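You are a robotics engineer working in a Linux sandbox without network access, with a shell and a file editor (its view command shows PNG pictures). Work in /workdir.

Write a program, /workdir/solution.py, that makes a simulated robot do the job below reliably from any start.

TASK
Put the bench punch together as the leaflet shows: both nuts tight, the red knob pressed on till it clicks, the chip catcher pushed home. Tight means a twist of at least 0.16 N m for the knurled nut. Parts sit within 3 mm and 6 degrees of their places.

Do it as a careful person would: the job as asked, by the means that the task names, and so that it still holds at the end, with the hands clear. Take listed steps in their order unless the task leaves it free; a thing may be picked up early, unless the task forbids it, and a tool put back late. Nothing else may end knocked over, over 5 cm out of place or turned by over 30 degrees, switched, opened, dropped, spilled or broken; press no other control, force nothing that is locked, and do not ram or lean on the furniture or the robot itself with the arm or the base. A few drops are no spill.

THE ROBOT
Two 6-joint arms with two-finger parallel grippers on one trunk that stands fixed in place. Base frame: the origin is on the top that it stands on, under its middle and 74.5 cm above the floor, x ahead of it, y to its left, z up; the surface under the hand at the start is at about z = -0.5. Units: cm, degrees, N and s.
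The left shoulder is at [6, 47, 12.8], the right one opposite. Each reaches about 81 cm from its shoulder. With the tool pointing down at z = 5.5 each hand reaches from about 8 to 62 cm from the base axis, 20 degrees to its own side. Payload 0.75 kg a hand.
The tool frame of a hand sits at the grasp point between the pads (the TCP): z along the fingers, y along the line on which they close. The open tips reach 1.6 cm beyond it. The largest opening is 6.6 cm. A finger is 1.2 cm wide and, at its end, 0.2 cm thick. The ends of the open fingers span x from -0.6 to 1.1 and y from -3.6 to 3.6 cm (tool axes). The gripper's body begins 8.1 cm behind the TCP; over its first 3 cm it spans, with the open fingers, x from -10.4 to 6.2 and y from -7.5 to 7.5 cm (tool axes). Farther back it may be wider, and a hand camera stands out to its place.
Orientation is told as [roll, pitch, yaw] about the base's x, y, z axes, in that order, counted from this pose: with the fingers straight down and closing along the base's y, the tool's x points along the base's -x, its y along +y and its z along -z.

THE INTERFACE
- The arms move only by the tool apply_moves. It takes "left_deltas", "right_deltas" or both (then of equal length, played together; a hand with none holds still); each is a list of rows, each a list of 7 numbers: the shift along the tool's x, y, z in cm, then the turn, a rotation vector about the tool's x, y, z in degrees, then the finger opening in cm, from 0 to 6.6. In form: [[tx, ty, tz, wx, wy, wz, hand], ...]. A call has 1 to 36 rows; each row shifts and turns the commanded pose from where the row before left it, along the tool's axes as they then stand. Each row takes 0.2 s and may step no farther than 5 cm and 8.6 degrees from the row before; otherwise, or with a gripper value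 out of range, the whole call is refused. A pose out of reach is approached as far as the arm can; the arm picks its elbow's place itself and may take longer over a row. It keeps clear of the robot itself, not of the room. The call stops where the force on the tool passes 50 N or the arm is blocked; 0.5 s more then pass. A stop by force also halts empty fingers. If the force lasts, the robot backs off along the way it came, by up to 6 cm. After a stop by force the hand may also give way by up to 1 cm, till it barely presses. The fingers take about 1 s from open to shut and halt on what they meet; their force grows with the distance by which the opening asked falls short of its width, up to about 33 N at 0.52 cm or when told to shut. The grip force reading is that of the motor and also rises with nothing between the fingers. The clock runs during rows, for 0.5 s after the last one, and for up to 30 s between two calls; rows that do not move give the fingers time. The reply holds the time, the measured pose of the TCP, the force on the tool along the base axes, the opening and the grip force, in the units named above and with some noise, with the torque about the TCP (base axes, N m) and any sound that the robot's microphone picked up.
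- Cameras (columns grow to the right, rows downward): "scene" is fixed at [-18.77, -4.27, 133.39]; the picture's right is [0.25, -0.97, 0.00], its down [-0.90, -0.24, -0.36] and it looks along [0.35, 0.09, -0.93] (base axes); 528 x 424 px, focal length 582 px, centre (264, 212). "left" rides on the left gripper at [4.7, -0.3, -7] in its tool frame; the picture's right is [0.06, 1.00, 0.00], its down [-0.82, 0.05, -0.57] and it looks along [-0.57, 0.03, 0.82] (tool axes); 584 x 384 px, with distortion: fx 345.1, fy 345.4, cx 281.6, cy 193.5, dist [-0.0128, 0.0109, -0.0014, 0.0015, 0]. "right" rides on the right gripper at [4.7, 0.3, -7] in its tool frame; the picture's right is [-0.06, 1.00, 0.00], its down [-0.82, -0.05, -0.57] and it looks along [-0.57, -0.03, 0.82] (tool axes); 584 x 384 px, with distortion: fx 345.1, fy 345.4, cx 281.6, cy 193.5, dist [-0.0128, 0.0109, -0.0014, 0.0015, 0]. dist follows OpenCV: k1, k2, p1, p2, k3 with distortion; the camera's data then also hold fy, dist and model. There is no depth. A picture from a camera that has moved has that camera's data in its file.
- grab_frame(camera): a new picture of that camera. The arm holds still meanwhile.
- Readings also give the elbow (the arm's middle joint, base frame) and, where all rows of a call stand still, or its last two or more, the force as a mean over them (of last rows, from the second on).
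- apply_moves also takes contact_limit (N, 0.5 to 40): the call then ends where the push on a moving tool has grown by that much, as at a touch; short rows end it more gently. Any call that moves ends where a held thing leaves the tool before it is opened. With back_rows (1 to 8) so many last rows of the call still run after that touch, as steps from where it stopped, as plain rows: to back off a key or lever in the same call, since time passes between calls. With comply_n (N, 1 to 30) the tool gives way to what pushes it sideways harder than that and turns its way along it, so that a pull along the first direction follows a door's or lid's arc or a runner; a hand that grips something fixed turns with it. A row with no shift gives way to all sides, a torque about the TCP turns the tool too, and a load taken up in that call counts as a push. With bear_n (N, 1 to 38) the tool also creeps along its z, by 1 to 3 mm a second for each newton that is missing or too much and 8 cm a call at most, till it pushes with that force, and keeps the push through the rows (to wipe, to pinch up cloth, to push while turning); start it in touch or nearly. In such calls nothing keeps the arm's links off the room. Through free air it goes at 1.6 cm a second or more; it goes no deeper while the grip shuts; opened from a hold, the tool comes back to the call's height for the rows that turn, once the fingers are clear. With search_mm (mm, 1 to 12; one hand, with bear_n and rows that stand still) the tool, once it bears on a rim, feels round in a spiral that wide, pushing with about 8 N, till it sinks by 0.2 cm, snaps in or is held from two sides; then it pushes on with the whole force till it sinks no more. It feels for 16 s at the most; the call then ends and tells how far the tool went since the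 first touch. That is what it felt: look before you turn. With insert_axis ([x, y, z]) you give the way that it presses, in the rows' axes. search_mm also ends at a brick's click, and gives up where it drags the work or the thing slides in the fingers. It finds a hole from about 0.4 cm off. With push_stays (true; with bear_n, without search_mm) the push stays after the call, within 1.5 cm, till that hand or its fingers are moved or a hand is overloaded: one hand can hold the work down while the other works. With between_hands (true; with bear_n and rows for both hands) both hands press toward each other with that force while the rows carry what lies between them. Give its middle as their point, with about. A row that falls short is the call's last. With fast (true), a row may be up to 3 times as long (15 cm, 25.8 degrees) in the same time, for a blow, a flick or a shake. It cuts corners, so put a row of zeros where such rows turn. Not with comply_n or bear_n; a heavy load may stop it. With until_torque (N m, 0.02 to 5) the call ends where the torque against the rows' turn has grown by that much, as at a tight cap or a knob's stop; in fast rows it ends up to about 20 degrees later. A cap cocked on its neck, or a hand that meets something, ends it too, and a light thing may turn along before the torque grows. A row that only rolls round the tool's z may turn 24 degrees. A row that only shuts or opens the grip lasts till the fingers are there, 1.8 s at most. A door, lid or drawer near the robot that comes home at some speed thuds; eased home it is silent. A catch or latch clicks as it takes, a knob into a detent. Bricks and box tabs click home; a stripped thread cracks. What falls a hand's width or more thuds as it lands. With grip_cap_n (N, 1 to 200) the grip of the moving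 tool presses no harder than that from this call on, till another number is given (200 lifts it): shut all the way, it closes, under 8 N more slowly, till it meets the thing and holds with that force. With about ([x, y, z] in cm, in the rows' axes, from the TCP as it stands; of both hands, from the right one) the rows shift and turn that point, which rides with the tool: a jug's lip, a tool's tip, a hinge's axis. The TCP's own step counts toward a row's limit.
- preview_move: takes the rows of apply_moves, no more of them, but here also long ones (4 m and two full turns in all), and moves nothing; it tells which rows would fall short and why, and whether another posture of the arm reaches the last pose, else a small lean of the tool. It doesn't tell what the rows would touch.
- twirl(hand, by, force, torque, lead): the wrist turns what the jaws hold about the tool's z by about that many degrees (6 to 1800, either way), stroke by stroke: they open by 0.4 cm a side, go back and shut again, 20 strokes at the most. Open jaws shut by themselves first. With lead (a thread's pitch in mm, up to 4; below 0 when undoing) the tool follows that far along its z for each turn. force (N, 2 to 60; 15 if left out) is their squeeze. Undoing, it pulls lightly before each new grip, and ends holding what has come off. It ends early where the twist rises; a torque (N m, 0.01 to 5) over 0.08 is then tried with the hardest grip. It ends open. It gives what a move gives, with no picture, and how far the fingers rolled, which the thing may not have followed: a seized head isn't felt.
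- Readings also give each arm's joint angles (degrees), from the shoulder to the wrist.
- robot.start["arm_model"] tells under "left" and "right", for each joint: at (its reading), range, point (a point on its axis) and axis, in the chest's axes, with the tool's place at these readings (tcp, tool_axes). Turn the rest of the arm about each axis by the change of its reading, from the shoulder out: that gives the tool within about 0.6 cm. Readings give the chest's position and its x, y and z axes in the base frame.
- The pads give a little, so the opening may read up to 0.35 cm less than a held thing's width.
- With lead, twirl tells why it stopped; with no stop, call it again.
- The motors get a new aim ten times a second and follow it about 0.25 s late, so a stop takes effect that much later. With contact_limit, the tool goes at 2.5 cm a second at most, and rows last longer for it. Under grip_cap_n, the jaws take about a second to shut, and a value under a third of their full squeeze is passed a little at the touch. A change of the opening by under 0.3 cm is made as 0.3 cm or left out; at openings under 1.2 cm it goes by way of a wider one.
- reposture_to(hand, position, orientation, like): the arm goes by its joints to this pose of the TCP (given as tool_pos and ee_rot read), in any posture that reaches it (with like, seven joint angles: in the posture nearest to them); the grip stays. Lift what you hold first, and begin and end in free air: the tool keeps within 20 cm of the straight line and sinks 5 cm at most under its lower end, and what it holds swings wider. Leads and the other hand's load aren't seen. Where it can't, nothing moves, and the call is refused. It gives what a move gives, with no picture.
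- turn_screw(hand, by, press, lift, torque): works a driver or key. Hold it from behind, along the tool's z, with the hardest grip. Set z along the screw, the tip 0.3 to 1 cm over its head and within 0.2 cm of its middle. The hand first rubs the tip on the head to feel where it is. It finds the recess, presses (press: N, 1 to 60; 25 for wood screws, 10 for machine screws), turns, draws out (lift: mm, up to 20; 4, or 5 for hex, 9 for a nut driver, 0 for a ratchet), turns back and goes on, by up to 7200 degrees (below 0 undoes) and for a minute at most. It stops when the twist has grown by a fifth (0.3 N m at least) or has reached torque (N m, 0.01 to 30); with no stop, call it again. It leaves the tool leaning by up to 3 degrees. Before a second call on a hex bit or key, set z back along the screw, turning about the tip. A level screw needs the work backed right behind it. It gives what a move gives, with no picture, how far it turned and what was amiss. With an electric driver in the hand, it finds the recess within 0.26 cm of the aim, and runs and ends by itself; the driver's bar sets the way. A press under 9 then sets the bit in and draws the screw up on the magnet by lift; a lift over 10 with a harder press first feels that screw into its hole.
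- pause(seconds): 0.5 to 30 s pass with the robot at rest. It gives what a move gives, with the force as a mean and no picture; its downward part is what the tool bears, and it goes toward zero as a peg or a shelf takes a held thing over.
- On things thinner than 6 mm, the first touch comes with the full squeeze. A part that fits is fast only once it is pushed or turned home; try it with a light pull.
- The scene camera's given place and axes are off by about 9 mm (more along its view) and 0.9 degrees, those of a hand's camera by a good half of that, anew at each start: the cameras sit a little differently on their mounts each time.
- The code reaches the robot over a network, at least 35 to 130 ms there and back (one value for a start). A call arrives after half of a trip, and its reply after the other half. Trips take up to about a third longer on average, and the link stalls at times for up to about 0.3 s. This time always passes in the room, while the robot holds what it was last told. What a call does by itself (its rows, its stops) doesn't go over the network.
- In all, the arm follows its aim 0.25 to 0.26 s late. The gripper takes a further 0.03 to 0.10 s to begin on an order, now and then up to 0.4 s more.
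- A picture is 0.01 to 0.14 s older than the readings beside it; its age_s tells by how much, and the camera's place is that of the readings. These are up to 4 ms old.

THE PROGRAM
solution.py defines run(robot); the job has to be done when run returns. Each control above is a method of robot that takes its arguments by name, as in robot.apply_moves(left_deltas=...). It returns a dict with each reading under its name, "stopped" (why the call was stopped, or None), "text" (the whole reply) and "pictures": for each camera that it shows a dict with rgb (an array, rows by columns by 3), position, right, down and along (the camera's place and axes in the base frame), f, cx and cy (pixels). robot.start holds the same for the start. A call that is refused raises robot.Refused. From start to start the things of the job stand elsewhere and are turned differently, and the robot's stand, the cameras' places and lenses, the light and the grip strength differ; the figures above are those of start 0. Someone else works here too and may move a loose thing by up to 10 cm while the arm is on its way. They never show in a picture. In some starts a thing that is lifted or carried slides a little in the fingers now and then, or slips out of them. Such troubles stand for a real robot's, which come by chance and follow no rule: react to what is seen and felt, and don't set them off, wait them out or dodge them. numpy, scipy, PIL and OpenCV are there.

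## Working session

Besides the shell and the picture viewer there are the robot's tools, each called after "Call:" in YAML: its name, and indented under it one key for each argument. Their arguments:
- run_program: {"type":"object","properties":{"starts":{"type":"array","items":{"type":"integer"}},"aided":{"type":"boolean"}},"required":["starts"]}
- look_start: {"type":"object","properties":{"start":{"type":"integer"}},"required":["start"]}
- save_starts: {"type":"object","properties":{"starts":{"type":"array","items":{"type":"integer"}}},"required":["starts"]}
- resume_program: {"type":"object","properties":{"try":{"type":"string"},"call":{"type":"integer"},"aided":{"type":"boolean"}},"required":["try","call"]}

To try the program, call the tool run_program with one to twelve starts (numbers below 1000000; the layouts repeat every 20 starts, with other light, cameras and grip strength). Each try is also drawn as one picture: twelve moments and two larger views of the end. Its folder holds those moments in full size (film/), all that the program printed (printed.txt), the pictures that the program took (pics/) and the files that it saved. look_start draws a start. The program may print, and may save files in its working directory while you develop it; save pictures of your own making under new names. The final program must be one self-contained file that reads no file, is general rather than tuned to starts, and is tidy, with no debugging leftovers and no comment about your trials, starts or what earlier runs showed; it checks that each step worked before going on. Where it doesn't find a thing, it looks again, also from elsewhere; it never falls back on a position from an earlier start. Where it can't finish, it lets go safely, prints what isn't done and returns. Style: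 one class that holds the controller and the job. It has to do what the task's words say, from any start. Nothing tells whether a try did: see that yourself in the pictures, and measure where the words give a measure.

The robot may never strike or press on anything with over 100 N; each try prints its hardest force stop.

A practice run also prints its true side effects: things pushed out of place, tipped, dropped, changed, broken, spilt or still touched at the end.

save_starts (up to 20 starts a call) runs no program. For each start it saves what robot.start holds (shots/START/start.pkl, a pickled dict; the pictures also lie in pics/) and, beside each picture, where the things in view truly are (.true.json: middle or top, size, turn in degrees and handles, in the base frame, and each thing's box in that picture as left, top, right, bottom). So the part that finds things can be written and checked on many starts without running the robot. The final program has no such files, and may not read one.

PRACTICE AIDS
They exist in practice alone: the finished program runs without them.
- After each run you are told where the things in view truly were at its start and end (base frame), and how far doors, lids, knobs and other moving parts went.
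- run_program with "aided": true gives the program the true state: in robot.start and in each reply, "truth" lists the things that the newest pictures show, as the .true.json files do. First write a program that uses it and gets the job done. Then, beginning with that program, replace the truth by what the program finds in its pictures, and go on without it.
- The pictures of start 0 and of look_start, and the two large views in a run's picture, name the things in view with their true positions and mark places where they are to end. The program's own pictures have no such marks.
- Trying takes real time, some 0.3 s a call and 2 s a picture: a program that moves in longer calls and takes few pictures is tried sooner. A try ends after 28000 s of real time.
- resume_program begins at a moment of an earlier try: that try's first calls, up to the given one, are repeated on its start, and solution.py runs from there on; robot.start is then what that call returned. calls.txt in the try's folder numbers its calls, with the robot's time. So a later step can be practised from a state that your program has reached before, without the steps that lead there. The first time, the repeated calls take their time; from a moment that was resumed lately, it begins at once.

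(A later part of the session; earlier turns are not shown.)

```bash
cd /workdir && cat src/a_math.py src/b_edges.py src/c_arm.py
```

```text
"""Puts the bench punch together with two soft-jointed arms and their hand cameras.

The robot first learns the errors of its cameras and joints by looking at the punch's base from many sides, and finds
all parts by fitting their edges to its pictures. It then follows the leaflet: bushes, guide block, springs, cutter
pins, press bar, nuts, knob, chip catcher. Each part is looked at before it is taken, in the hand, and at its place;
a step that goes wrong is begun anew. Lengths are in cm, angles in degrees, forces in N.
"""
import itertools
from types import SimpleNamespace as Record

import cv2
import numpy as np
from numpy.linalg import inv, norm
from scipy.sparse.csgraph import dijkstra
from scipy.spatial.distance import cdist
from scipy.spatial.transform import Rotation

EX, EY, EZ = np.eye(3)
DEG = np.pi / 180


# ---------------------------------------------------------------------------- poses (4 x 4, cm)

def frame(rotation=np.eye(3), position=(0, 0, 0)):
    pose = np.eye(4)
    pose[:3, :3], pose[:3, 3] = rotation, position
    return pose


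def shift(*offset):
    return frame(position=np.hstack(offset))


def turn(axis, degrees):
    return frame(cv2.Rodrigues(np.asarray(axis, float) * degrees * DEG)[0])


def from_twist(twist):
    """Pose from a shift (cm) and a rotation vector (degrees)."""
    return frame(cv2.Rodrigues(np.asarray(twist[3:], float) * DEG)[0], twist[:3])


def to_twist(pose):
    return np.r_[pose[:3, 3], Rotation.from_matrix(pose[:3, :3]).as_rotvec(degrees=True)]


def adjoint(pose):
    """The matrix that takes a twist along a pose's own axes to the frame in which the pose is given."""
    rotation = pose[:3, :3]
    return np.block([[rotation, np.cross(pose[:3, 3], rotation.T).T * DEG], [np.zeros((3, 3)), rotation]])


def apply(pose, points):
    return np.asarray(points, float) @ pose[:3, :3].T + pose[:3, 3]


def unit(vectors):
    return vectors / np.maximum(norm(vectors, axis=-1, keepdims=True), 1e-9)


def angle_between(a, b):
    return np.arccos(np.clip(unit(a) @ unit(b), -1, 1)) / DEG


def swing(a, b):
    """The smallest rotation that takes direction a to direction b."""
    axis = np.cross(unit(a), unit(b))
    if norm(axis) < 1e-9:
        axis = np.cross(a, [0.6, 0.8, 0.1])
    return turn(unit(axis), angle_between(a, b))


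def about(point, motion):
    return shift(point) @ motion @ shift(-np.asarray(point, float))


def heading(vector):
    return np.arctan2(vector[1], vector[0]) / DEG


def blend(a, b, share):
    rotation = to_twist(inv(a) @ b)[3:] * share
    return frame(a[:3, :3] @ turn(rotation, 1)[:3, :3], a[:3, 3] + share * (b[:3, 3] - a[:3, 3]))


# ---------------------------------------------------------------------------- shapes and their edges

def make_shape(boxes=(), rods=(), rings=(), lines=(), spacing=0.3):
    """A rigid thing made of boxes (x0, x1, y0, y1, z0, z1) and upright rods (x, y, r, z0, z1).

    rings (x, y, r, z) and lines (from, to) are further edges, such as the mouths of holes.
    """
    boxes, rods = np.reshape(boxes, (-1, 3, 2)).astype(float), np.reshape(rods, (-1, 5)).astype(float)
    shape = Record(boxes=boxes, rods=rods, spacing=spacing)
    points, tangents = [], []

    def along(a, b):
        count = max(2, int(norm(b - a) / spacing))
        return a + np.outer((np.arange(count) + 0.5) / count, b - a)

    for box, axis, i, j in itertools.product(boxes, range(3), (0, 1), (0, 1)):
        u, v = (axis + 1) % 3, (axis + 2) % 3
        ends = np.zeros((2, 3))
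        ends[:, axis], ends[:, u], ends[:, v] = box[axis], box[u, i], box[v, j]
        edge = along(*ends)
        filled = sum(distance_to(shape, edge + a * np.eye(3)[u] + b * np.eye(3)[v]) < 0
                     for a in (-0.02, 0.02) for b in (-0.02, 0.02))
        points.append(edge[filled % 2 == 1])
        tangents.append(np.tile(np.eye(3)[axis], (len(points[-1]), 1)))
    for a, b in np.reshape(lines, (-1, 2, 3)).astype(float):
        points.append(along(a, b))
        tangents.append(np.tile(unit(b - a), (len(points[-1]), 1)))
    for x, y, radius, z in [*rings, *((*rod[:3], z) for rod in rods for z in rod[3:])]:
        angles = np.linspace(0, 2 * np.pi, max(20, int(2 * np.pi * radius / spacing)), endpoint=False)
        outward = np.c_[np.cos(angles), np.sin(angles), 0 * angles]
        points.append([x, y, z] + radius * outward)
        tangents.append(np.cross(EZ, outward))
    shape.points, shape.tangents = np.vstack(points), np.vstack(tangents)
    shape.low, shape.high = shape.points.min(0), shape.points.max(0)
    shape.middle = (shape.low + shape.high) / 2
    return shape


def distance_to(shape, points):
    """Signed distance from points in the shape's own frame to its surface."""
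    nearest = np.full(len(points), np.inf)
    excesses = [np.maximum(box[:, 0] - points, points - box[:, 1]) for box in shape.boxes]
    excesses += [np.c_[np.hypot(points[:, 0] - x, points[:, 1] - y) - radius,
                       np.maximum(z0 - points[:, 2], points[:, 2] - z1)] for x, y, radius, z0, z1 in shape.rods]
    for excess in excesses:
        nearest = np.minimum(nearest, norm(np.maximum(excess, 0), axis=1) + np.minimum(excess.max(1), 0))
    return nearest


def hidden_by(shape, points, eye, margin):
    """Which of the points the shape, grown by margin, hides from the eye (all in the shape's frame)."""
    rays = eye - points
    rays[np.abs(rays) < 1e-9] = 1e-9
    hidden = np.zeros(len(points), bool)
    for box in shape.boxes:
        a, b = (box[:, 0] - margin - points) / rays, (box[:, 1] + margin - points) / rays
        hidden |= np.maximum(np.minimum(a, b).max(1), 0) < np.minimum(np.maximum(a, b).min(1), 1)
    for x, y, radius, z0, z1 in shape.rods:
        offset, square = points[:, :2] - [x, y], (rays[:, :2] ** 2).sum(1)
        middle = -(offset * rays[:, :2]).sum(1) / square
        half = np.sqrt(np.maximum(middle ** 2 - ((offset ** 2).sum(1) - (radius + margin) ** 2) / square, 0))
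        a, b = (z0 - margin - points[:, 2]) / rays[:, 2], (z1 + margin - points[:, 2]) / rays[:, 2]
        hidden |= (np.maximum(np.maximum(np.minimum(a, b), middle - half), 0)
                   < np.minimum(np.minimum(np.maximum(a, b), middle + half), 1))
    return hidden


def outline(shape, eye):
    """Points and tangents of the edges that a shape shows to an eye given in its own frame."""
    points, tangents = [shape.points], [shape.tangents]
    for x, y, radius, z0, z1 in shape.rods:
        offset = eye[:2] - [x, y]
        if norm(offset) > 1.5 * radius:
            count = max(2, int((z1 - z0) / shape.spacing))
            heights = z0 + (np.arange(count) + 0.5) / count * (z1 - z0)
            for side in (-1, 1):
                angle = np.arctan2(offset[1], offset[0]) + side * np.arccos(radius / norm(offset))
                points.append([x + radius * np.cos(angle), y + radius * np.sin(angle), 0] + np.outer(heights, EZ))
                tangents.append(np.tile(EZ, (count, 1)))
    points, tangents = np.vstack(points), np.vstack(tangents)
    seen = ~hidden_by(shape, points, eye, -0.015)
    return points[seen], tangents[seen]


# ---------------------------------------------------------------------------- fitting shapes to pictures

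def make_view(picture):
    """An undistorted picture, with its tones in linear light: brightness and two colour differences."""
    lens = np.array([[picture["f"], 0, picture["cx"] - 0.5],
                     [0, picture.get("fy", picture["f"]), picture["cy"] - 0.5], [0, 0, 1]])
    rgb = np.asarray(picture["rgb"], np.float32)
    if "dist" in picture:
        maps = cv2.initUndistortRectifyMap(lens, np.asarray(picture["dist"], float), None, lens,
                                           rgb.shape[1::-1], cv2.CV_32FC1)
        rgb = np.clip(cv2.remap(rgb, *maps, cv2.INTER_CUBIC, borderMode=cv2.BORDER_REPLICATE), 0, 255)
    red, green, blue = cv2.split(cv2.GaussianBlur(rgb ** 2, (0, 0), 0.7))
    tones = cv2.merge([(red + 2 * green + blue) / 4, 1.2 * (red - blue), 1.2 * (green - (red + blue) / 2)])
    return Record(rgb=np.uint8(rgb), tones=tones, lens=lens, free=np.ones(rgb.shape[:2], np.uint8),
                  blockers=[], fields={})


def as_contrast(change, brightness):
    """A change of tone scaled so that edges in the shade count as much as those in the light."""
    level = np.sqrt(brightness + 25)
    return change / (2 * level * (level + 60))


def camera_pose(picture):
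    axes = np.c_[picture["right"], picture["down"], picture["along"]]
    return frame(Rotation.from_matrix(axes).as_matrix(), picture["position"])


def project(view, points):
    return points[..., :2] / np.maximum(points[..., 2:], 0.1) * view.lens.diagonal()[:2] + view.lens[:2, 2]


def sample(image, pixels, border=cv2.BORDER_REPLICATE):
    pixels = np.asarray(pixels, np.float32)
    values = cv2.remap(image, pixels.reshape(len(pixels), -1, 2), None, cv2.INTER_LINEAR, borderMode=border)
    return values.reshape(pixels.shape[:-1] + image.shape[2:])


def in_sight(view, points, own=None):
    """Which points (camera frame) lie in the picture, hidden neither by the fingers nor by a known thing."""
    seen = points[:, 2] > 2
    if seen.any():
        seen &= sample(view.free, project(view, points), cv2.BORDER_CONSTANT) > 0
    for thing, thing_from_camera in view.blockers:
        if thing is not own and seen.any():
            seen[seen] = ~hidden_by(thing.shape, apply(thing_from_camera, points[seen]), thing_from_camera[:3, 3], 0.03)
    return seen


def visible_edges(view, thing, camera_from_thing):
    """Edge points of a thing that a view should show: (own frame, pixels, normals in the picture)."""
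    points, tangents = outline(thing.shape, inv(camera_from_thing)[:3, 3])
    local = apply(camera_from_thing, points)
    seen = in_sight(view, local, thing)
    points, local = points[seen], local[seen]
    pixels = project(view, local)
    run = unit(project(view, local + 0.01 * tangents[seen] @ camera_from_thing[:3, :3].T) - pixels)
    return points, pixels, run[:, ::-1] * [-1, 1]


def edge_strength(view, pixels, normals, reach):
    """Change of tone and brightness at each edge point, every half pixel from -reach to reach along its normal."""
    offsets = np.arange(-reach - 0.5, reach + 0.75, 0.5)
    spots = pixels[:, None] + offsets[:, None] * normals[:, None]
    run = (normals[:, ::-1] * [1, -1])[:, None]
    profile = sum(sample(view.tones, spots + side * run) for side in (-1.2, 0, 1.2)) / 3
    return offsets[1:-1], norm(profile[:, 2:] - profile[:, :-2], axis=2), profile[:, 2:-2, 0]


def nearest_edges(view, pixels, normals, reach):
    """For each edge point, how far along its normal the likeliest real edge lies, and a weight for it."""
    offsets, strength, brightness = edge_strength(view, pixels, normals, reach)
    left, middle, right = strength[:, :-2], strength[:, 1:-1], strength[:, 2:]
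    contrast = np.minimum(as_contrast(middle, brightness), 0.15)
    merit = np.where((middle >= left) & (middle > right) & (contrast > 0.012), np.sqrt(contrast), 0)
    best = np.arange(len(pixels)), np.argmax(merit * np.exp(-(offsets[1:-1] / reach) ** 2), axis=1)
    bend = np.minimum(left[best] - 2 * middle[best] + right[best], -1e-6)
    found = offsets[1:-1][best[1]] + np.clip(0.25 * (left[best] - right[best]) / bend, -0.25, 0.25)
    return found, np.minimum(merit[best] ** 2 / 0.05, 1)


def fit_pose(pose, sightings, spread, reaches=(8, 5, 3, 2, 2), prior=None):
    """Adjust a pose until model edges lie on the edges in the pictures.

    A sighting (view, thing, before, after) has the thing at before @ pose @ after in the view's camera frame.
    spread is how far (cm, degrees, along the pose's own axes) the result may plausibly lie from prior.
    Returns the pose, the share of edge points that met an edge, their number, and the covariance.
    """
    prior = pose if prior is None else prior
    stiffness = np.diag(1 / np.asarray(spread, float) ** 2)
    result = Record(pose=pose, share=0.0, count=0, covariance=inv(stiffness))
    for reach in reaches:
        slopes, gaps, weights = [], [], []
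        for view, thing, before, after in sightings:
            mount = before @ pose
            points, pixels, normals = visible_edges(view, thing, mount @ after)
            if len(points):
                points = apply(after, points)
                local = apply(mount, points)
                pull = normals * view.lens.diagonal()[:2] / local[:, 2:]
                pull = np.c_[pull, -(pull * local[:, :2]).sum(1) / local[:, 2]] @ mount[:3, :3]
                gap, weight = nearest_edges(view, pixels, normals, reach)
                slopes.append(np.c_[pull, np.cross(points, pull) * DEG])
                gaps.append(gap)
                weights.append(weight)
        if not gaps:
            break
        slopes, gaps, weights = np.vstack(slopes), np.hstack(gaps), np.hstack(weights)
        strayed, step, noise = to_twist(inv(prior) @ pose), np.zeros(6), max(1.0, reach / 3)
        for scale in np.maximum(np.array([1, 0.5, 0.3, 0.2, 0.2]) * reach, 0.5):
            trust = weights / (1 + ((gaps - slopes @ step) / scale) ** 2) ** 2 / noise ** 2
            normal = slopes.T @ (slopes * trust[:, None]) + stiffness
            step = np.linalg.solve(normal, slopes.T @ (trust * gaps) - stiffness @ strayed)
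        pose = pose @ from_twist(step)
        met = np.sqrt(weights) * (np.abs(gaps - slopes @ step) < 1.0)
        result = Record(pose=pose, share=met.mean(), count=met.sum(), covariance=inv(normal))
    return result


def edge_field(view, blur):
    """Thin edges as vectors at twice their angle, smeared out by blur pixels, for coarse matching."""
    if not view.fields:
        gx, gy = (cv2.Scharr(view.tones, -1, i, 1 - i, scale=1 / 32) for i in (1, 0))
        doubled = np.dstack([(gx * gx - gy * gy).sum(2), 2 * (gx * gy).sum(2)])
        strength = as_contrast(np.sqrt(norm(doubled, axis=2)), view.tones[..., 0])
        angle = np.arctan2(doubled[..., 1], doubled[..., 0]) / 2
        grid, across = np.dstack(np.indices(angle.shape)[::-1]), np.dstack([np.cos(angle), np.sin(angle)])
        near = np.maximum(*(sample(strength, grid + side * across) for side in (-1, 1)))
        far = np.minimum(*(sample(strength, grid + side * across) for side in (-3, 3)))
        crest = (strength >= near) * np.sqrt(np.clip((strength - far - 0.008) / 0.04, 0, 1))
        view.fields[0] = np.int8(100 * unit(doubled) * (crest * view.free)[..., None])
    if blur not in view.fields:
        smeared = cv2.GaussianBlur(np.float32(view.fields[0]), (0, 0), blur) * blur * 2.5
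        view.fields[blur] = np.int16(np.dstack([smeared * view.free[..., None], view.free]))
    return view.fields[blur]


def match_shifts(view, points, tangents, offsets, blur):
    """How well edge points (camera frame) meet the picture's edges at each offset: (sum of fits, points in sight)."""
    field, sums, counts = edge_field(view, blur), [], []
    (fx, _, cx), (_, fy, cy), _ = view.lens.tolist()
    points, (tx, ty, tz) = np.float32(points), np.float32(tangents).T
    for batch in np.array_split(np.float32(offsets), 1 + len(offsets) // 500):
        x, y, z = (batch[:, i, None] + points[:, i] for i in range(3))
        x, y = x / np.maximum(z, 0.01), y / np.maximum(z, 0.01)
        columns, rows, du, dv = x * fx + cx, y * fy + cy, tx - tz * x, ty - tz * y
        found = cv2.remap(field, columns, rows, cv2.INTER_NEAREST)
        fits = (found[..., 0] * (dv * dv - du * du) - found[..., 1] * 2 * du * dv) / (du * du + dv * dv + 1e-9)
        sums.append(np.minimum(fits / 100, 1).sum(1))
        counts.append(found[..., 2].sum(1))
    return np.hstack(sums), np.hstack(counts)


def lattice(xs, ys, zs=(0,)):
    return np.stack(np.meshgrid(xs, ys, zs, indexing="ij"), -1).reshape(-1, 3).astype(float)


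def span(limit, step):
    return np.arange(-round(limit / step), round(limit / step) + 1) * step


# ---------------------------------------------------------------------------- the arms

SIDES = {"left": 1, "right": -1}
FINGERS_DOWN = turn(EY, 180)
JOINT_AXES = (2, 1, 1, 2, 1, 2)
STIFFNESS = np.array([0.75, 4.6, 4.0, 0.18, 0.65, 0.18])      # N m for each degree that a joint lags its aim
FRICTION_LAG = np.array([0.27, 0.75, 0.4, 0.1, 0.1, 0.22])    # degrees of lag that friction alone holds
RUN_UP = np.array([0.25, 0.4, 0.4, 0.4, 0.4, 0.7])            # degrees that each joint turns to be sure of its lag
OPEN = 6.6
PADS = np.array([0.33, 0, 1.15])                              # where the fingertips hold a part, in the tool frame
TIPS = np.array([0.38, 0, 1.55])
LEEWAY = 1.1                                                  # how much wider than a part the fingers open
TRAVEL_GAP, ARM_GAP = 2.6, 1.6
LIFT = 4.0 * EZ                                               # frees any part from its holder
REGRIP = 2.5                                                  # what setting a part down costs in a plan
STAND = make_shape(boxes=[(-14, 17, y - 10.5, y + 10.5, -2, 0) for y in (-47, 47)],
                   rods=[(0, 0, 5.8, -2, 3), (0, 0, 2.5, 0, 90),
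                         *((6, y, radius, 0, top) for y in (-47, 47) for radius, top in ((10.3, 0.7), (9, 8), (6.2, 16)))])


def make_chain(start, hand):
    """Link lengths and joint ranges of one arm; the left arm's angles are counted like the right one's."""
    model = start["arm_model"][hand]
    points, used = np.array(model["point"]), [0, 1, 3, 4, 5, 6]
    upper = points[3] - points[1]
    return Record(shoulder=points[1] + start["chest position"], upper=norm(upper), fore=norm(points[5] - points[3]),
                  hand=norm(model["tcp"] - points[5]), crook=angle_between(upper, EZ) * np.sign(
                      upper[:2] @ (points[5] - points[1])[:2]) - model["at"][1],
                  limits=np.array(model["range"])[used], used=used,
                  signs=np.where(np.array(JOINT_AXES) == 2, -SIDES[hand], 1))


def link_frames(chain, joints):
    """The frames of the six joints and, last, of the tool."""
    links = (chain.shoulder, (0, 0, 0), turn(EY, chain.crook)[:3, 2] * chain.upper, EZ * chain.fore, (0, 0, 0), (0, 0, 0))
    pose, frames = np.eye(4), []
    for link, axis, angle in zip(links, JOINT_AXES, joints):
        pose = pose @ frame(cv2.Rodrigues(np.eye(3)[axis] * angle * DEG)[0], link)
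        frames.append(pose)
    return frames + [pose @ shift(0, 0, chain.hand)]


def forward(chain, joints):
    return link_frames(chain, joints)[-1]


def jacobian(chain, joints):
    """Shift (cm) and turn (rad) of the tool along the base axes for one radian of each joint."""
    *frames, tool = link_frames(chain, joints)
    axes = np.array([pose[:3, axis] for pose, axis in zip(frames, JOINT_AXES)])
    return np.c_[np.cross(axes, tool[:3, 3] - np.array(frames)[:, :3, 3]), axes].T


def inverse(chain, pose):
    """Joint angles, elbow up and wrist bent forward, for a pose of the tool; None beyond the arm's length."""
    wrist = pose[:3, 3] - chain.hand * pose[:3, 2] - chain.shoulder
    span = norm(wrist)
    if not 3 < span < chain.upper + chain.fore - 0.05:
        return None
    raised = np.arccos((chain.upper ** 2 + span ** 2 - chain.fore ** 2) / (2 * chain.upper * span)) / DEG
    lowered = np.arccos((chain.fore ** 2 + span ** 2 - chain.upper ** 2) / (2 * chain.fore * span)) / DEG
    slope, waist = angle_between(wrist, EZ), heading(wrist)
    shoulder = slope - raised - chain.crook
    rest = (turn(EZ, waist) @ turn(EY, slope + lowered))[:3, :3].T @ pose[:3, :3]
    return np.array([waist, shoulder, slope + lowered - shoulder, heading(rest[:, 2]),
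                     np.arccos(np.clip(rest[2, 2], -1, 1)) / DEG, heading([-rest[2, 0], rest[2, 1]])])


def finger_edges(width):
    """The edges of both fingers that the hand's own camera sees, in the tool frame."""
    lines = np.array([[(0.87, -0.01, 1.56), (-0.118, -0.01, 1.56)], [(-0.118, -0.015, 1.56), (-1.768, 0.446, -3)],
                      [(0.87, 0.2, 1.56), (1.466, 1.49, -1.4)]]) + EY * width / 2
    return Record(shape=make_shape(lines=np.vstack([lines, lines * [1, -1, 1]]), spacing=0.12))


def mask_fingers(view, camera_from_tool, width):
    blade = [(0.87, 0, 1.54), (-0.11, 0, 1.54), (0.87, 0.19, 1.54), (-2.3, 0.6, -4.5), (1.95, 2.56, -3.85),
             (1.95, 0.55, -3.85), (-2.3, 3, -4.5)]
    for side in (-1, 1):
        root = list(itertools.product((-2.3, 2.45 - 0.15 * side), (1.5, 6), (-4.4, -4.8)))
        for corners in (blade, root):
            pixels = project(view, apply(camera_from_tool, (corners + EY * width / 2) * [1, side, 1]))
            hull = cv2.convexHull(np.round(pixels).astype(np.int32))
            cv2.fillConvexPoly(view.free, hull, 0)
            cv2.polylines(view.free, [hull], True, 0, 7)


def gripper_spheres(width, lens):
    """Spheres (x, y, z, radius) in the tool frame that cover the gripper; the finger ends come first."""
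    spheres = []
    for z in (1.42, 1.05, 0.55, -0.1, -0.95, -2.0, -3.2, -4.6, -6.5):
        rise = 1.54 - max(z, -4.6)
        radius = min(0.1 + 0.17 * rise, 1.1)
        for x in np.linspace(radius - 0.11 - 0.363 * rise, 0.87 + 0.2 * rise + 0.8 * (z < -4) - radius, 3):
            spheres += [(x, side * (width / 2 + 0.1 * rise + radius), z, radius) for side in (-1, 1)]
    spheres += [(x, y, -9.3, 1.35) for x in (-1, 1) for y in np.linspace(-6.4, 6.4, 9)]
    spheres += [(*(lens + [0.5, 0, -0.7]), 1.3), (3.3, 0, -8.7, 1.0), (5.2, 0, -8.0, 1.1)]
    spheres += [(x, y, z, 2.2) for x, z in ((-9.7, -12.6), (-7.3, -13.6)) for y in (-1.5, 1.5)]
    spheres += [(-0.7, 0, z, 3.6) for z in (-12.5, -16)] + [(0, 0, -20, 4.5)]
    return np.array(spheres)
```

```bash
cd /workdir && cat src/d_parts.py src/f_move.py
```

```text
# ---------------------------------------------------------------------------- the things on the bench
# Each thing's frame is in the middle of its underside, z up as the leaflet shows it. The base's slot faces -y.

POST_X, DIE_X = 10.2, 4.0
FLOOR_Z, ROOF_Z, DECK_Z, PEDESTAL_Z, POST_Z = 0.52, 2.52, 3.4, 4.49, 11.92
PAIR = (-1, 1)
ROUND = ("bush", "spring", "pin", "nut", "knob")
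FLAT = ("bar", "guide", "catcher")
BOARDS = ("parts board", "bar board")
FIXTURES = ("base", *BOARDS)
SOLID = ("base", *FLAT, *ROUND)
ROUND_PARTS = 9
TIGHT, WRIST_FRICTION = 0.16, 0.12                            # N m
HOLD_DOWN = 30                                                # N on the base while the catcher goes in
TRIES = 6                                                     # of each step
SURE = 18                                                     # merit of a fit that leaves no doubt


def mirrored(x0, x1, *rest):
    return [(-x1, -x0, *rest), (x0, x1, *rest)]


SHAPES = {
    "base": make_shape(
        boxes=[(-11.8, 11.8, -5, 5, 0.22, FLOOR_Z), *mirrored(6.04, 11.8, -5, 5, 0.4, ROOF_Z),
               *mirrored(5.65, 7, -3.95, 4.9, 0.4, ROOF_Z), (-7, 7, 3.5, 5, 0.4, ROOF_Z),
               (-11.8, 11.8, -2.98, 5, ROOF_Z, DECK_Z), (-10, 10, 1.36, 2.97, DECK_Z, PEDESTAL_Z),
               *mirrored(9.14, 11.54, -1.98, 2.97, DECK_Z, PEDESTAL_Z)],
        rods=[(s * POST_X, 0, 0.395, PEDESTAL_Z, POST_Z - 0.05) for s in PAIR],
        rings=[(s * DIE_X, 0, 0.76, DECK_Z) for s in PAIR]),
    "bush": make_shape(rods=[(0, 0, 0.67, 0, 0.82), (0, 0, 1.1, 0.8, 1.7)],
                       rings=[(0, 0, 0.31, 0), (0, 0, 0.31, 1.7)], spacing=0.13),
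    "guide": make_shape(boxes=[(-11.39, 11.39, -1.79, 1.79, 0, 1.36)],
                        rods=[(s * DIE_X, 0, 0.45, 1.36, 1.8) for s in PAIR],
                        rings=[(s * x, 0, r, z) for s in PAIR for x, r, z in (
                            (POST_X, 0.42, 0), (POST_X, 0.42, 1.36), (DIE_X, 0.31, 0), (DIE_X, 0.31, 1.8))]),
    "spring": make_shape(rods=[(0, 0, 0.82, 0.08, 2.32)], rings=[(0, 0, 0.64, 0.08), (0, 0, 0.64, 2.32)], spacing=0.13),
    "pin": make_shape(rods=[(0, 0, 0.3, 0.08, 3.62), (0, 0, 0.85, 3.6, 4.6)], rings=[(0, 0, 0.75, 4.7)], spacing=0.13),
    "bar": make_shape(boxes=[(-11.38, 11.38, -1.99, 1.99, 0, 1.09)], rods=[(0, 0, 0.4, 1.09, 2.05)],
                      rings=[(s * POST_X, 0, 0.44, z) for s in PAIR for z in (0, 1.09)]),
    "nut": make_shape(rods=[(0, 0, 0.81, 0, 0.42), (0, 0, 1.34, 0.4, 1.4)],
                      rings=[(0, 0, 0.43, 0), (0, 0, 0.43, 1.4)], spacing=0.13),
    "knob": make_shape(rods=[(0, 0, 1.11, 0, 1.35), (0, 0, 2.17, 1.33, 2.18)], rings=[(0, 0, 1.27, 2.7)], spacing=0.2),
    "catcher": make_shape(boxes=[(-5.4, 5.4, -2.15, 4.42, 0, 0.2), *mirrored(5.22, 5.4, -2.15, 4.42, 0, 1.8),
                                 (-5.4, 5.4, -2.15, -1.97, 0, 1.8), (-5.4, 5.4, 4.24, 4.42, 0, 1.8),
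                                 (-1.18, 1.18, -4.45, -2.15, 0.25, 1.5)]),
    "parts board": make_shape(
        boxes=[(-8.48, 8.48, -13.48, 13.48, 0, 0.8), *mirrored(1.91, 5.09, -4.09, -0.91, 0.8, 1.68),
               *mirrored(2.11, 4.89, 8.11, 10.89, 0.8, 3.58)],
        rods=[(s * 3.5, 3.5, 0.4, 0.8, 1.9) for s in PAIR],
        rings=[(s * 3.5, y, r, z) for s in PAIR for y, r, z in ((-2.5, 0.76, 1.68), (9.5, 0.345, 3.58))], spacing=0.4),
    "bar board": make_shape(boxes=[(-12.48, 12.48, -13.48, 13.48, 0, 0.8), *mirrored(6.1, 6.9, 0.05, 4.65, 0.8, 1.78),
                                   *mirrored(6.1, 6.9, 7.65, 12.2, 0.8, 1.78)], spacing=0.4),
    "leaflet": make_shape(boxes=[(-21, 21, 0, 29.7, -0.3, 0)], spacing=0.7),
}

# The ways in which a round part may come to rest: its tilt, and in how many directions that is tried.
RESTS = {
    "bush": ((0, 1), (30, 6), (62, 12), (90, 12), (120, 12), (150, 6), (180, 1)),
    "spring": ((0, 1), (30, 6), (62, 12), (90, 13)),
    "pin": ((0, 1), (66, 24), (82, 24), (97, 24), (180, 1)),
    "nut": ((0, 1), (25, 6), (50, 12), (90, 12), (125, 12), (155, 6), (180, 1)),
    "knob": ((0, 1), (28, 8), (54, 14), (90, 14), (150, 8), (180, 1)),
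}

# Where the pads can hold each part, how wide it is there, and at which turns about its own z.
# Only the first hold serves to fit the part; the others serve to lay it down more handily.
HOLDS = {
    "base": [((0, 2.165, 4.15), 1.61, [0, 180])],
    "bush": [((0, 0, z), 2.18, [0]) for z in (1.32, 0.95)],
    "guide": [((x, 0, 0.7), 3.58, [0]) for x in (0, -2.2, 2.2)],
    "spring": [((0, 0, 1.3), 1.64, [0])],
    "pin": [((0, 0, z), 1.69, [0]) for z in (4.15, 3.8)],
    "bar": [((x, 0, 0.6), 3.98, [0]) for x in (0, -2.6, 2.6)],
    "nut": [((0, 0, z), 2.64, [0]) for z in (0.85, 0.55)],
    "knob": [((0, 0, z), 4.36, [0]) for z in (1.6, 1.4)],
    "catcher": [((0, -3.6, 0.95), 2.36, [90, 270]), ((0, 4.33, 1.0), 0.2, [0, 180]),
                *(((s * 5.31, 0.8, 1.0), 0.2, [90, 270]) for s in PAIR)],
}

# The turns that leave a part looking the same.
SPINS = [turn(EZ, angle) for angle in range(0, 360, 15)]
SYMMETRIES = {**dict.fromkeys(ROUND, SPINS), "guide": SPINS[::12], "bar": SPINS[::12], "catcher": SPINS[:1],
              "spring": SPINS + [about(1.2 * EZ, turn(EY, 180)) @ spin for spin in SPINS]}

# The leaflet's steps: part, its place on the base, and where, seen from that place, it starts to fit.
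# The catcher may at first be left short of its place, and taken the rest of the way with a new grip.
STEPS = [Record(kind=kind, seat=shift(place), entry=entry, short=entry * [0, 0.4, 0]) for kind, place, entry in (
    *(("bush", (s * DIE_X, 0, 2.6), 0.8 * EZ) for s in PAIR),
    ("guide", (0, 0, PEDESTAL_Z), (POST_Z - PEDESTAL_Z) * EZ),
    *(("spring", (s * DIE_X, 0, 5.9), 0.45 * EZ) for s in PAIR),
    *(("pin", (s * DIE_X, 0, 4.8), 1.5 * EZ) for s in PAIR),
    ("bar", (0, 0, 9.5), (POST_Z - 9.5) * EZ),
    *(("nut", (s * POST_X, 0, 10.7), (POST_Z - 10.7) * EZ) for s in PAIR),
    ("knob", (0, 0, 10.65), 0.9 * EZ),
    ("catcher", (0, -2.3, FLOOR_Z + 0.1), -7.1 * EY))]

# How deep a part has to be on its posts or in its slot to stay there when it is let go.
CAUGHT_AT = {"guide": 0.4, "bar": 0.4, "nut": 0.15, "knob": 0.4, "catcher": 0.7}

# The places (x, y) that the left hand's camera looks at to see its half of the bench.
SURVEY = np.array([(15, 14), (28, 14), (41, 14), (41, 27), (28, 27), (15, 27), (20, 38), (30, 40), (41, 40)])
WIDE_SURVEY = np.array([(11, 30), (11, 10), (25, 5), (38, 5), (36, 20), (24, 22), (26, 37), (28, 52), (42, 48), (48, 35), (48, 20)])


def make_thing(kind, pose=None, merit=0):
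    return Record(kind=kind, shape=SHAPES[kind], pose=pose, merit=merit, step=None)


def mating_spots(kind):
    """The spots of a part, in its own frame, that have to meet a post, a hole or the slot."""
    return np.outer(PAIR, EX) * POST_X if kind in ("guide", "bar") else np.zeros((1, 3))


def middle_of(thing):
    return apply(thing.pose, thing.shape.middle)


def resting(shape, attitude):
    """A shape in an attitude, with its middle over the origin and its lowest point at z = 0."""
    x, y, _ = apply(attitude, shape.middle)
    return shift(-x, -y, -apply(attitude, shape.points)[:, 2].min()) @ attitude


class PunchAssembler:
    """Drives both arms and puts the bench punch together."""

    def __init__(self, robot):
        self.robot, self.cause, self.home = robot, None, None
        self.troubles = (RuntimeError, LookupError, ValueError, robot.Refused)
        self.hands = [Record(name=name, chain=make_chain(robot.start, name), offsets=np.zeros(6), play=np.zeros(6),
                             sag=np.zeros(6), opening=OPEN, held=None, tried=[], bound_for=[]) for name in SIDES]
        self.things = [make_thing(kind) for kind in SHAPES if kind not in ROUND]
        self.base = self.all_of("base")[0]
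        self.sightings, self.last_seen, self.heard = [], {}, ""
        self.table = -0.5
        self.take_readings(robot.start)
        for hand in self.hands:
            hand.aim = hand.read.copy()
            hand.told_mount = inv(camera_pose(robot.start["pictures"][hand.name])) @ forward(hand.chain, hand.read)
            hand.mount = hand.finger_mount = hand.told_mount

    def all_of(self, *kinds):
        return [thing for thing in self.things if thing.kind in kinds]

    # ------------------------------------------------------------------------ talking to the robot

    def take_readings(self, reply):
        self.reply = reply
        self.heard += str(reply.get("heard", ""))
        for hand in self.hands:
            rotation = Rotation.from_euler("xyz", reply[hand.name + "_ee_rot"], degrees=True).as_matrix()
            joints = np.array(reply[hand.name + "_joint angles"])[hand.chain.used] * hand.chain.signs
            finer = inverse(hand.chain, frame(rotation, reply[hand.name + "_tool_pos"]) @ FINGERS_DOWN)
            hand.read = finer if finer is not None and np.abs(finer - joints).max() < 2 else joints
            hand.width = reply[hand.name + "_width"]

    def joints(self, hand):
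        return hand.read + hand.offsets

    def tool(self, hand):
        return forward(hand.chain, self.joints(hand))

    def other(self, hand):
        return self.hands[self.hands[0] is hand]

    def send(self, hand, aims, touching=False, **options):
        """Play a row for each of the aims, which are joint angles as the motors count them.

        A joint lags its aim by its play within the friction, which follows from the aims, and by its sag under
        weight, which is learned from every move in free air.
        """
        pose, rows = forward(hand.chain, hand.aim), []
        for aim in aims:
            goal = forward(hand.chain, aim)
            step = to_twist(inv(pose) @ goal)
            widest = 23.5 if norm(step[:5]) < 1e-7 else 8.4
            for left in range(int(max(norm(step[:3]) / 4.8, norm(step[3:]) / widest)) + 1, 0, -1):
                following = blend(pose, goal, 1 / left)
                rows.append([*np.round(to_twist(inv(pose) @ following), 6).tolist(), float(hand.opening)])
                pose = following
            hand.play, hand.aim = np.clip(hand.play + aim - hand.aim, -FRICTION_LAG, FRICTION_LAG), np.array(aim)
        for first in range(0, len(rows), 36):
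            self.take_readings(self.robot.apply_moves(**{hand.name + "_deltas": rows[first:first + 36]}, **options))
            if self.reply["stopped"] or "out of reach" in self.reply["text"]:
                hand.aim, hand.play = hand.read.copy(), np.clip(-hand.sag, -FRICTION_LAG, FRICTION_LAG)
                return False
        if not touching:
            hand.sag = hand.aim - hand.read - hand.play
        return True

    def set_opening(self, hand, opening):
        hand.opening = float(np.clip(opening, 0, OPEN))
        self.send(hand, [hand.aim] * 2)

    # ------------------------------------------------------------------------ reach and clearance

    def solve(self, hand, pose):
        """Joint angles for a pose of the tool, or None unless it lies comfortably within reach."""
        joints = inverse(hand.chain, pose)
        if joints is None or joints[2] < 30 or joints[4] < 12 or abs(joints[3]) > 110:
            return None
        read = joints - hand.offsets
        return joints if np.all((read > hand.chain.limits[:, 0] + 4) & (read < hand.chain.limits[:, 1] - 4)) else None

    def arm_spheres(self, hand, joints, spheres):
        frames = link_frames(hand.chain, joints)
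        links = [frames[a][:3, 3] + share * (frames[a + 1][:3, 3] - frames[a][:3, 3])
                 for a, share in ((2, 0.8), (2, 0.6), (2, 0.4), (2, 0.2), (2, 0))]
        return np.vstack([apply(frames[-1], spheres[:, :3]), links]), np.r_[spheres[:, 3], [4.0] * len(links)]

    def clearances(self, hand, path, opening, load=None, ignore=()):
        """For each set of joint angles, the room around each sphere of the arm and of a load (thing, grip)."""
        spheres = gripper_spheres(opening, inv(hand.mount)[:3, 3])
        if load:
            points = load[0].shape.points
            points = apply(load[1], points[::1 + len(points) // 90])
            spheres = np.vstack([spheres, np.c_[points, np.zeros(len(points))]])
        placed = [self.arm_spheres(hand, joints, spheres) for joints in path]
        centres, radii = np.vstack([centre for centre, _ in placed]), placed[0][1]
        room = np.minimum(centres[:, 2] - self.table, self.room_at(centres, ignore))
        partner = self.other(hand)
        for joints in [self.joints(partner), *partner.bound_for]:
            others, sizes = self.arm_spheres(partner, joints, gripper_spheres(partner.width, inv(partner.mount)[:3, 3]))
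            room = np.minimum(room, (cdist(centres, others) - sizes).min(1) - ARM_GAP)
        return room.reshape(len(path), -1) - radii

    def room_at(self, points, ignore=()):
        """Distance from points to the robot's stand and all things known to lie about."""
        room = distance_to(STAND, points)
        for thing in self.things:
            if thing.pose is not None and not any(thing is skipped for skipped in ignore):
                local = apply(inv(thing.pose), points)
                near = np.all((local > thing.shape.low - 8) & (local < thing.shape.high + 8), axis=1)
                if near.any():
                    room[near] = np.minimum(room[near], distance_to(thing.shape, local[near]))
        return room

    def fouls_stand(self, hand, joints, opening):
        """Whether the robot would stop short of a posture so as to keep clear of its own body."""
        centres, radii = self.arm_spheres(hand, joints, gripper_spheres(opening, inv(hand.mount)[:3, 3]))
        if (distance_to(STAND, centres) - radii).min() > 4:
            return False
        poses = [forward(hand.chain, aim) for aim in np.linspace(hand.aim, joints - hand.offsets + [0, 0, 0.7, 0, -0.7, 0], 6)]
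        rows = [[*to_twist(inv(a) @ b).tolist(), float(min(opening, OPEN))] for a, b in zip(poses, poses[1:])]
        return " %d (row" % len(rows) in self.robot.preview_move(**{hand.name + "_deltas": rows})["text"]

    def load_of(self, hand):
        return (hand.held, hand.grip) if hand.held else None

    # ------------------------------------------------------------------------ moving

    def raised(self, hand, joints, height):
        """Joint angles with the tool at least so high above the table, drawn in where the reach needs it."""
        pose = forward(hand.chain, joints)
        rise = self.table + height - pose[2, 3]
        if rise <= 0:
            return joints
        inward = unit((hand.chain.shoulder - pose[:3, 3]) * [1, 1, 0])
        for pull in (0, 0.15, 0.3, 0.5):
            higher = self.solve(hand, shift(rise * (EZ + pull * inward)) @ pose)
            if higher is not None and np.abs(higher - joints).max() < 90:
                return higher
        return joints - np.eye(6)[1] * rise / max(norm(pose[:3, 3] - hand.chain.shoulder), 30) / DEG

    def drawn_back(self, hand, joints, distance):
        """Joint angles with the tool drawn back along its fingers, where the reach allows it."""
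        behind = self.solve(hand, forward(hand.chain, joints) @ shift(0, 0, -distance))
        return behind if behind is not None and np.abs(behind - joints).max() < 45 else joints

    def leg(self, hand, a, b, pace):
        """Joint angles from a to b in rows of at most about pace cm, easing in and out."""
        ends = [forward(hand.chain, joints)[:3, 3] for joints in (a, (a + b) / 2, b)]
        length = max(norm(np.diff(ends, axis=0), axis=1).sum(), 0.4 * np.abs(b - a).max())
        shares = np.linspace(0, 1, int(1.3 * length / pace + np.sqrt(length / pace)) + 2)[1:]
        return [a + (b - a) * (share - 0.8 * np.sin(2 * np.pi * share) / (2 * np.pi)) for share in shares]

    def route(self, hand, goal):
        """Corner points of the lowest way to the goal that keeps clear of everything, or None."""
        start, best = self.joints(hand), (-np.inf, None)
        for back, detour, height in sorted(itertools.product((0, 7), range(5), (0, 7, 11, 15, 19, 23, 28)),
                                           key=lambda way: (way[1] > 1, way[0], way[2])):
            first, last = self.drawn_back(hand, start, back), self.drawn_back(hand, goal, back)
            a, b = self.raised(hand, first, height), self.raised(hand, last, height)
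            folded = self.raised(hand, (a + b) / 2 + [0, -18, 26, 0, -8, 0], height)
            midway = (a, folded, np.r_[a[:5], b[5]], np.r_[b[:5], a[5]], np.r_[folded[:5], b[5]])[detour]
            corners = [start, first, a, midway, b, last, goal]
            path = [start] + [joints for a, b in zip(corners, corners[1:]) for joints in self.leg(hand, a, b, 2.0)]
            room = self.clearances(hand, path, hand.width, self.load_of(hand)).min(1)
            gone = np.r_[0, np.cumsum(np.abs(np.diff(path, axis=0)).max(1))]
            wanted = np.minimum(TRAVEL_GAP, np.minimum(room[0] + 0.04 * gone, room[-1] + 0.04 * (gone[-1] - gone)) - 0.1)
            spare = (room - wanted).min()
            if spare >= 0:
                return corners
            if np.all(room > np.minimum(wanted - 0.3, 0.9)):
                best = max(best, (spare, corners), key=lambda option: option[0])
        return best[1]

    def travel(self, hand, goal):
        corners = self.route(hand, goal)
        if corners is None:
            raise RuntimeError("no clear way for the %s arm" % hand.name)
        path = [joints for a, b in zip(corners, corners[1:]) if np.abs(b - a).max() > 1e-6
                for joints in self.leg(hand, a, b, 2.8 if hand.held else 3.8)]
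        if path and not self.follow(hand, path):
            raise RuntimeError("the %s arm was stopped on its way" % hand.name)

    def park(self, hand):
        goal = np.array([12 * SIDES[hand.name], -22, 105, 0, 90, 0.0])
        if np.abs(self.joints(hand) - goal)[:3].max() > 5:
            goal[5] = np.clip(self.joints(hand)[5], -90, 90)
            self.travel(hand, goal)

    def strain(self, hand, force):
        """How far the soft joints must be aimed beyond where they are for the fingertips to push by a force (N)."""
        wrench = np.r_[force, np.cross(self.tool(hand)[:3, :3] @ PADS, force)] / 100
        return wrench @ jacobian(hand.chain, self.joints(hand)) / STIFFNESS

    def follow(self, hand, path, force=(0, 0, 0), **options):
        """Take the joints through true angles, allowing for their sag and friction and for a force to push with."""
        aims, play, last, strain = [], hand.play, self.joints(hand), self.strain(hand, force)
        for joints in path:
            way = np.clip((joints - last) / 0.12, -1, 1)
            play = play + way ** 2 * (np.sign(way) * FRICTION_LAG - play)
            last = np.where(np.abs(way) == 1, joints, last)
            aims.append(joints - hand.offsets + hand.sag + play + strain)
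        return self.send(hand, aims + aims[-1:], **options)

    def reach(self, hand, pose):
        joints = inverse(hand.chain, pose)
        if joints is None:
            raise RuntimeError("out of the %s arm's reach" % hand.name)
        return joints

    def glide(self, hand, pose, pace=1.0, **options):
        """Move the tool straight from where it truly is to a pose, by pace cm a row."""
        here = self.tool(hand)
        count = int(norm(to_twist(inv(here) @ pose) * np.repeat([1, 0.1], 3)) / pace) + 1
        return self.follow(hand, [self.reach(hand, blend(here, pose, (row + 1) / count)) for row in range(count)], **options)

    def sneak(self, hand, pose, away):
        """Come to a pose exactly: from a little way off, with every joint turning one way only, in ever shorter steps."""
        goal, sag = self.reach(hand, pose), hand.sag
        way = goal - self.reach(hand, shift(away) @ pose)
        way = np.where(way < 0, -1, 1) * np.maximum(np.abs(way), RUN_UP)
        self.follow(hand, np.linspace(self.joints(hand), goal - 1.3 * way, 4)[1:])
        for stage, share in enumerate((0.75, 0.3, 0, 0)):
            start = self.joints(hand)
            rest = goal - share * way - start
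            if stage == 3 and (self.tool(hand) - pose)[:3, 3] @ unit(away) < 0.13:
                break
            ahead = rest * way <= 0
            lag = np.where(ahead, hand.play, np.sign(way) * FRICTION_LAG) + hand.sag - hand.offsets
            aims = list(np.linspace(start, start + rest * ~ahead, 6)[1:] + lag)
            self.send(hand, aims + aims[-1:], touching=stage == 3)
            if (self.tool(hand) - forward(hand.chain, goal - share * way))[:3, 3] @ unit(away) > 0.6 + share:
                hand.sag = sag
                self.glide(hand, shift(away) @ self.tool(hand))
                raise RuntimeError("the %s hand met something" % hand.name)
        log("    sneak", stage, apply(self.tool(hand) - pose, PADS), (self.joints(hand) - goal) * np.sign(way))  #dbg

    def roll(self, hand, angle, pace, **options):
        """Turn the wrist alone to an angle, by pace degrees a row."""
        rows = int(abs(angle - hand.aim[5]) / pace) + 1
        return self.send(hand, np.linspace(hand.aim, np.r_[hand.aim[:5], angle], rows + 1)[1:], True, **options)

    def bear(self, hand, force):
        """Stay in place and push with the fingertips by a force (N, base axes)."""
        joints = self.joints(hand)  #dbg
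        lag = self.strain(hand, force)
        aim = hand.read + hand.sag + lag + np.clip(lag, -FRICTION_LAG, FRICTION_LAG)
        self.send(hand, [*np.linspace(hand.aim, aim, 5)[1:], aim], touching=True)
        log("  bear", force, np.array(self.reply[hand.name + "_wrist_force"]), (self.tool(hand) - forward(hand.chain, joints))[:3, 3])  #dbg

    def trim(self, hand, force):
        """Correct the push of a hand that bears on something by what its force reading lacks."""
        aim = hand.aim + self.strain(hand, np.clip(force + self.reply[hand.name + "_wrist_force"], -12, 12))
        self.send(hand, [(hand.aim + aim) / 2, aim, aim], touching=True)
```

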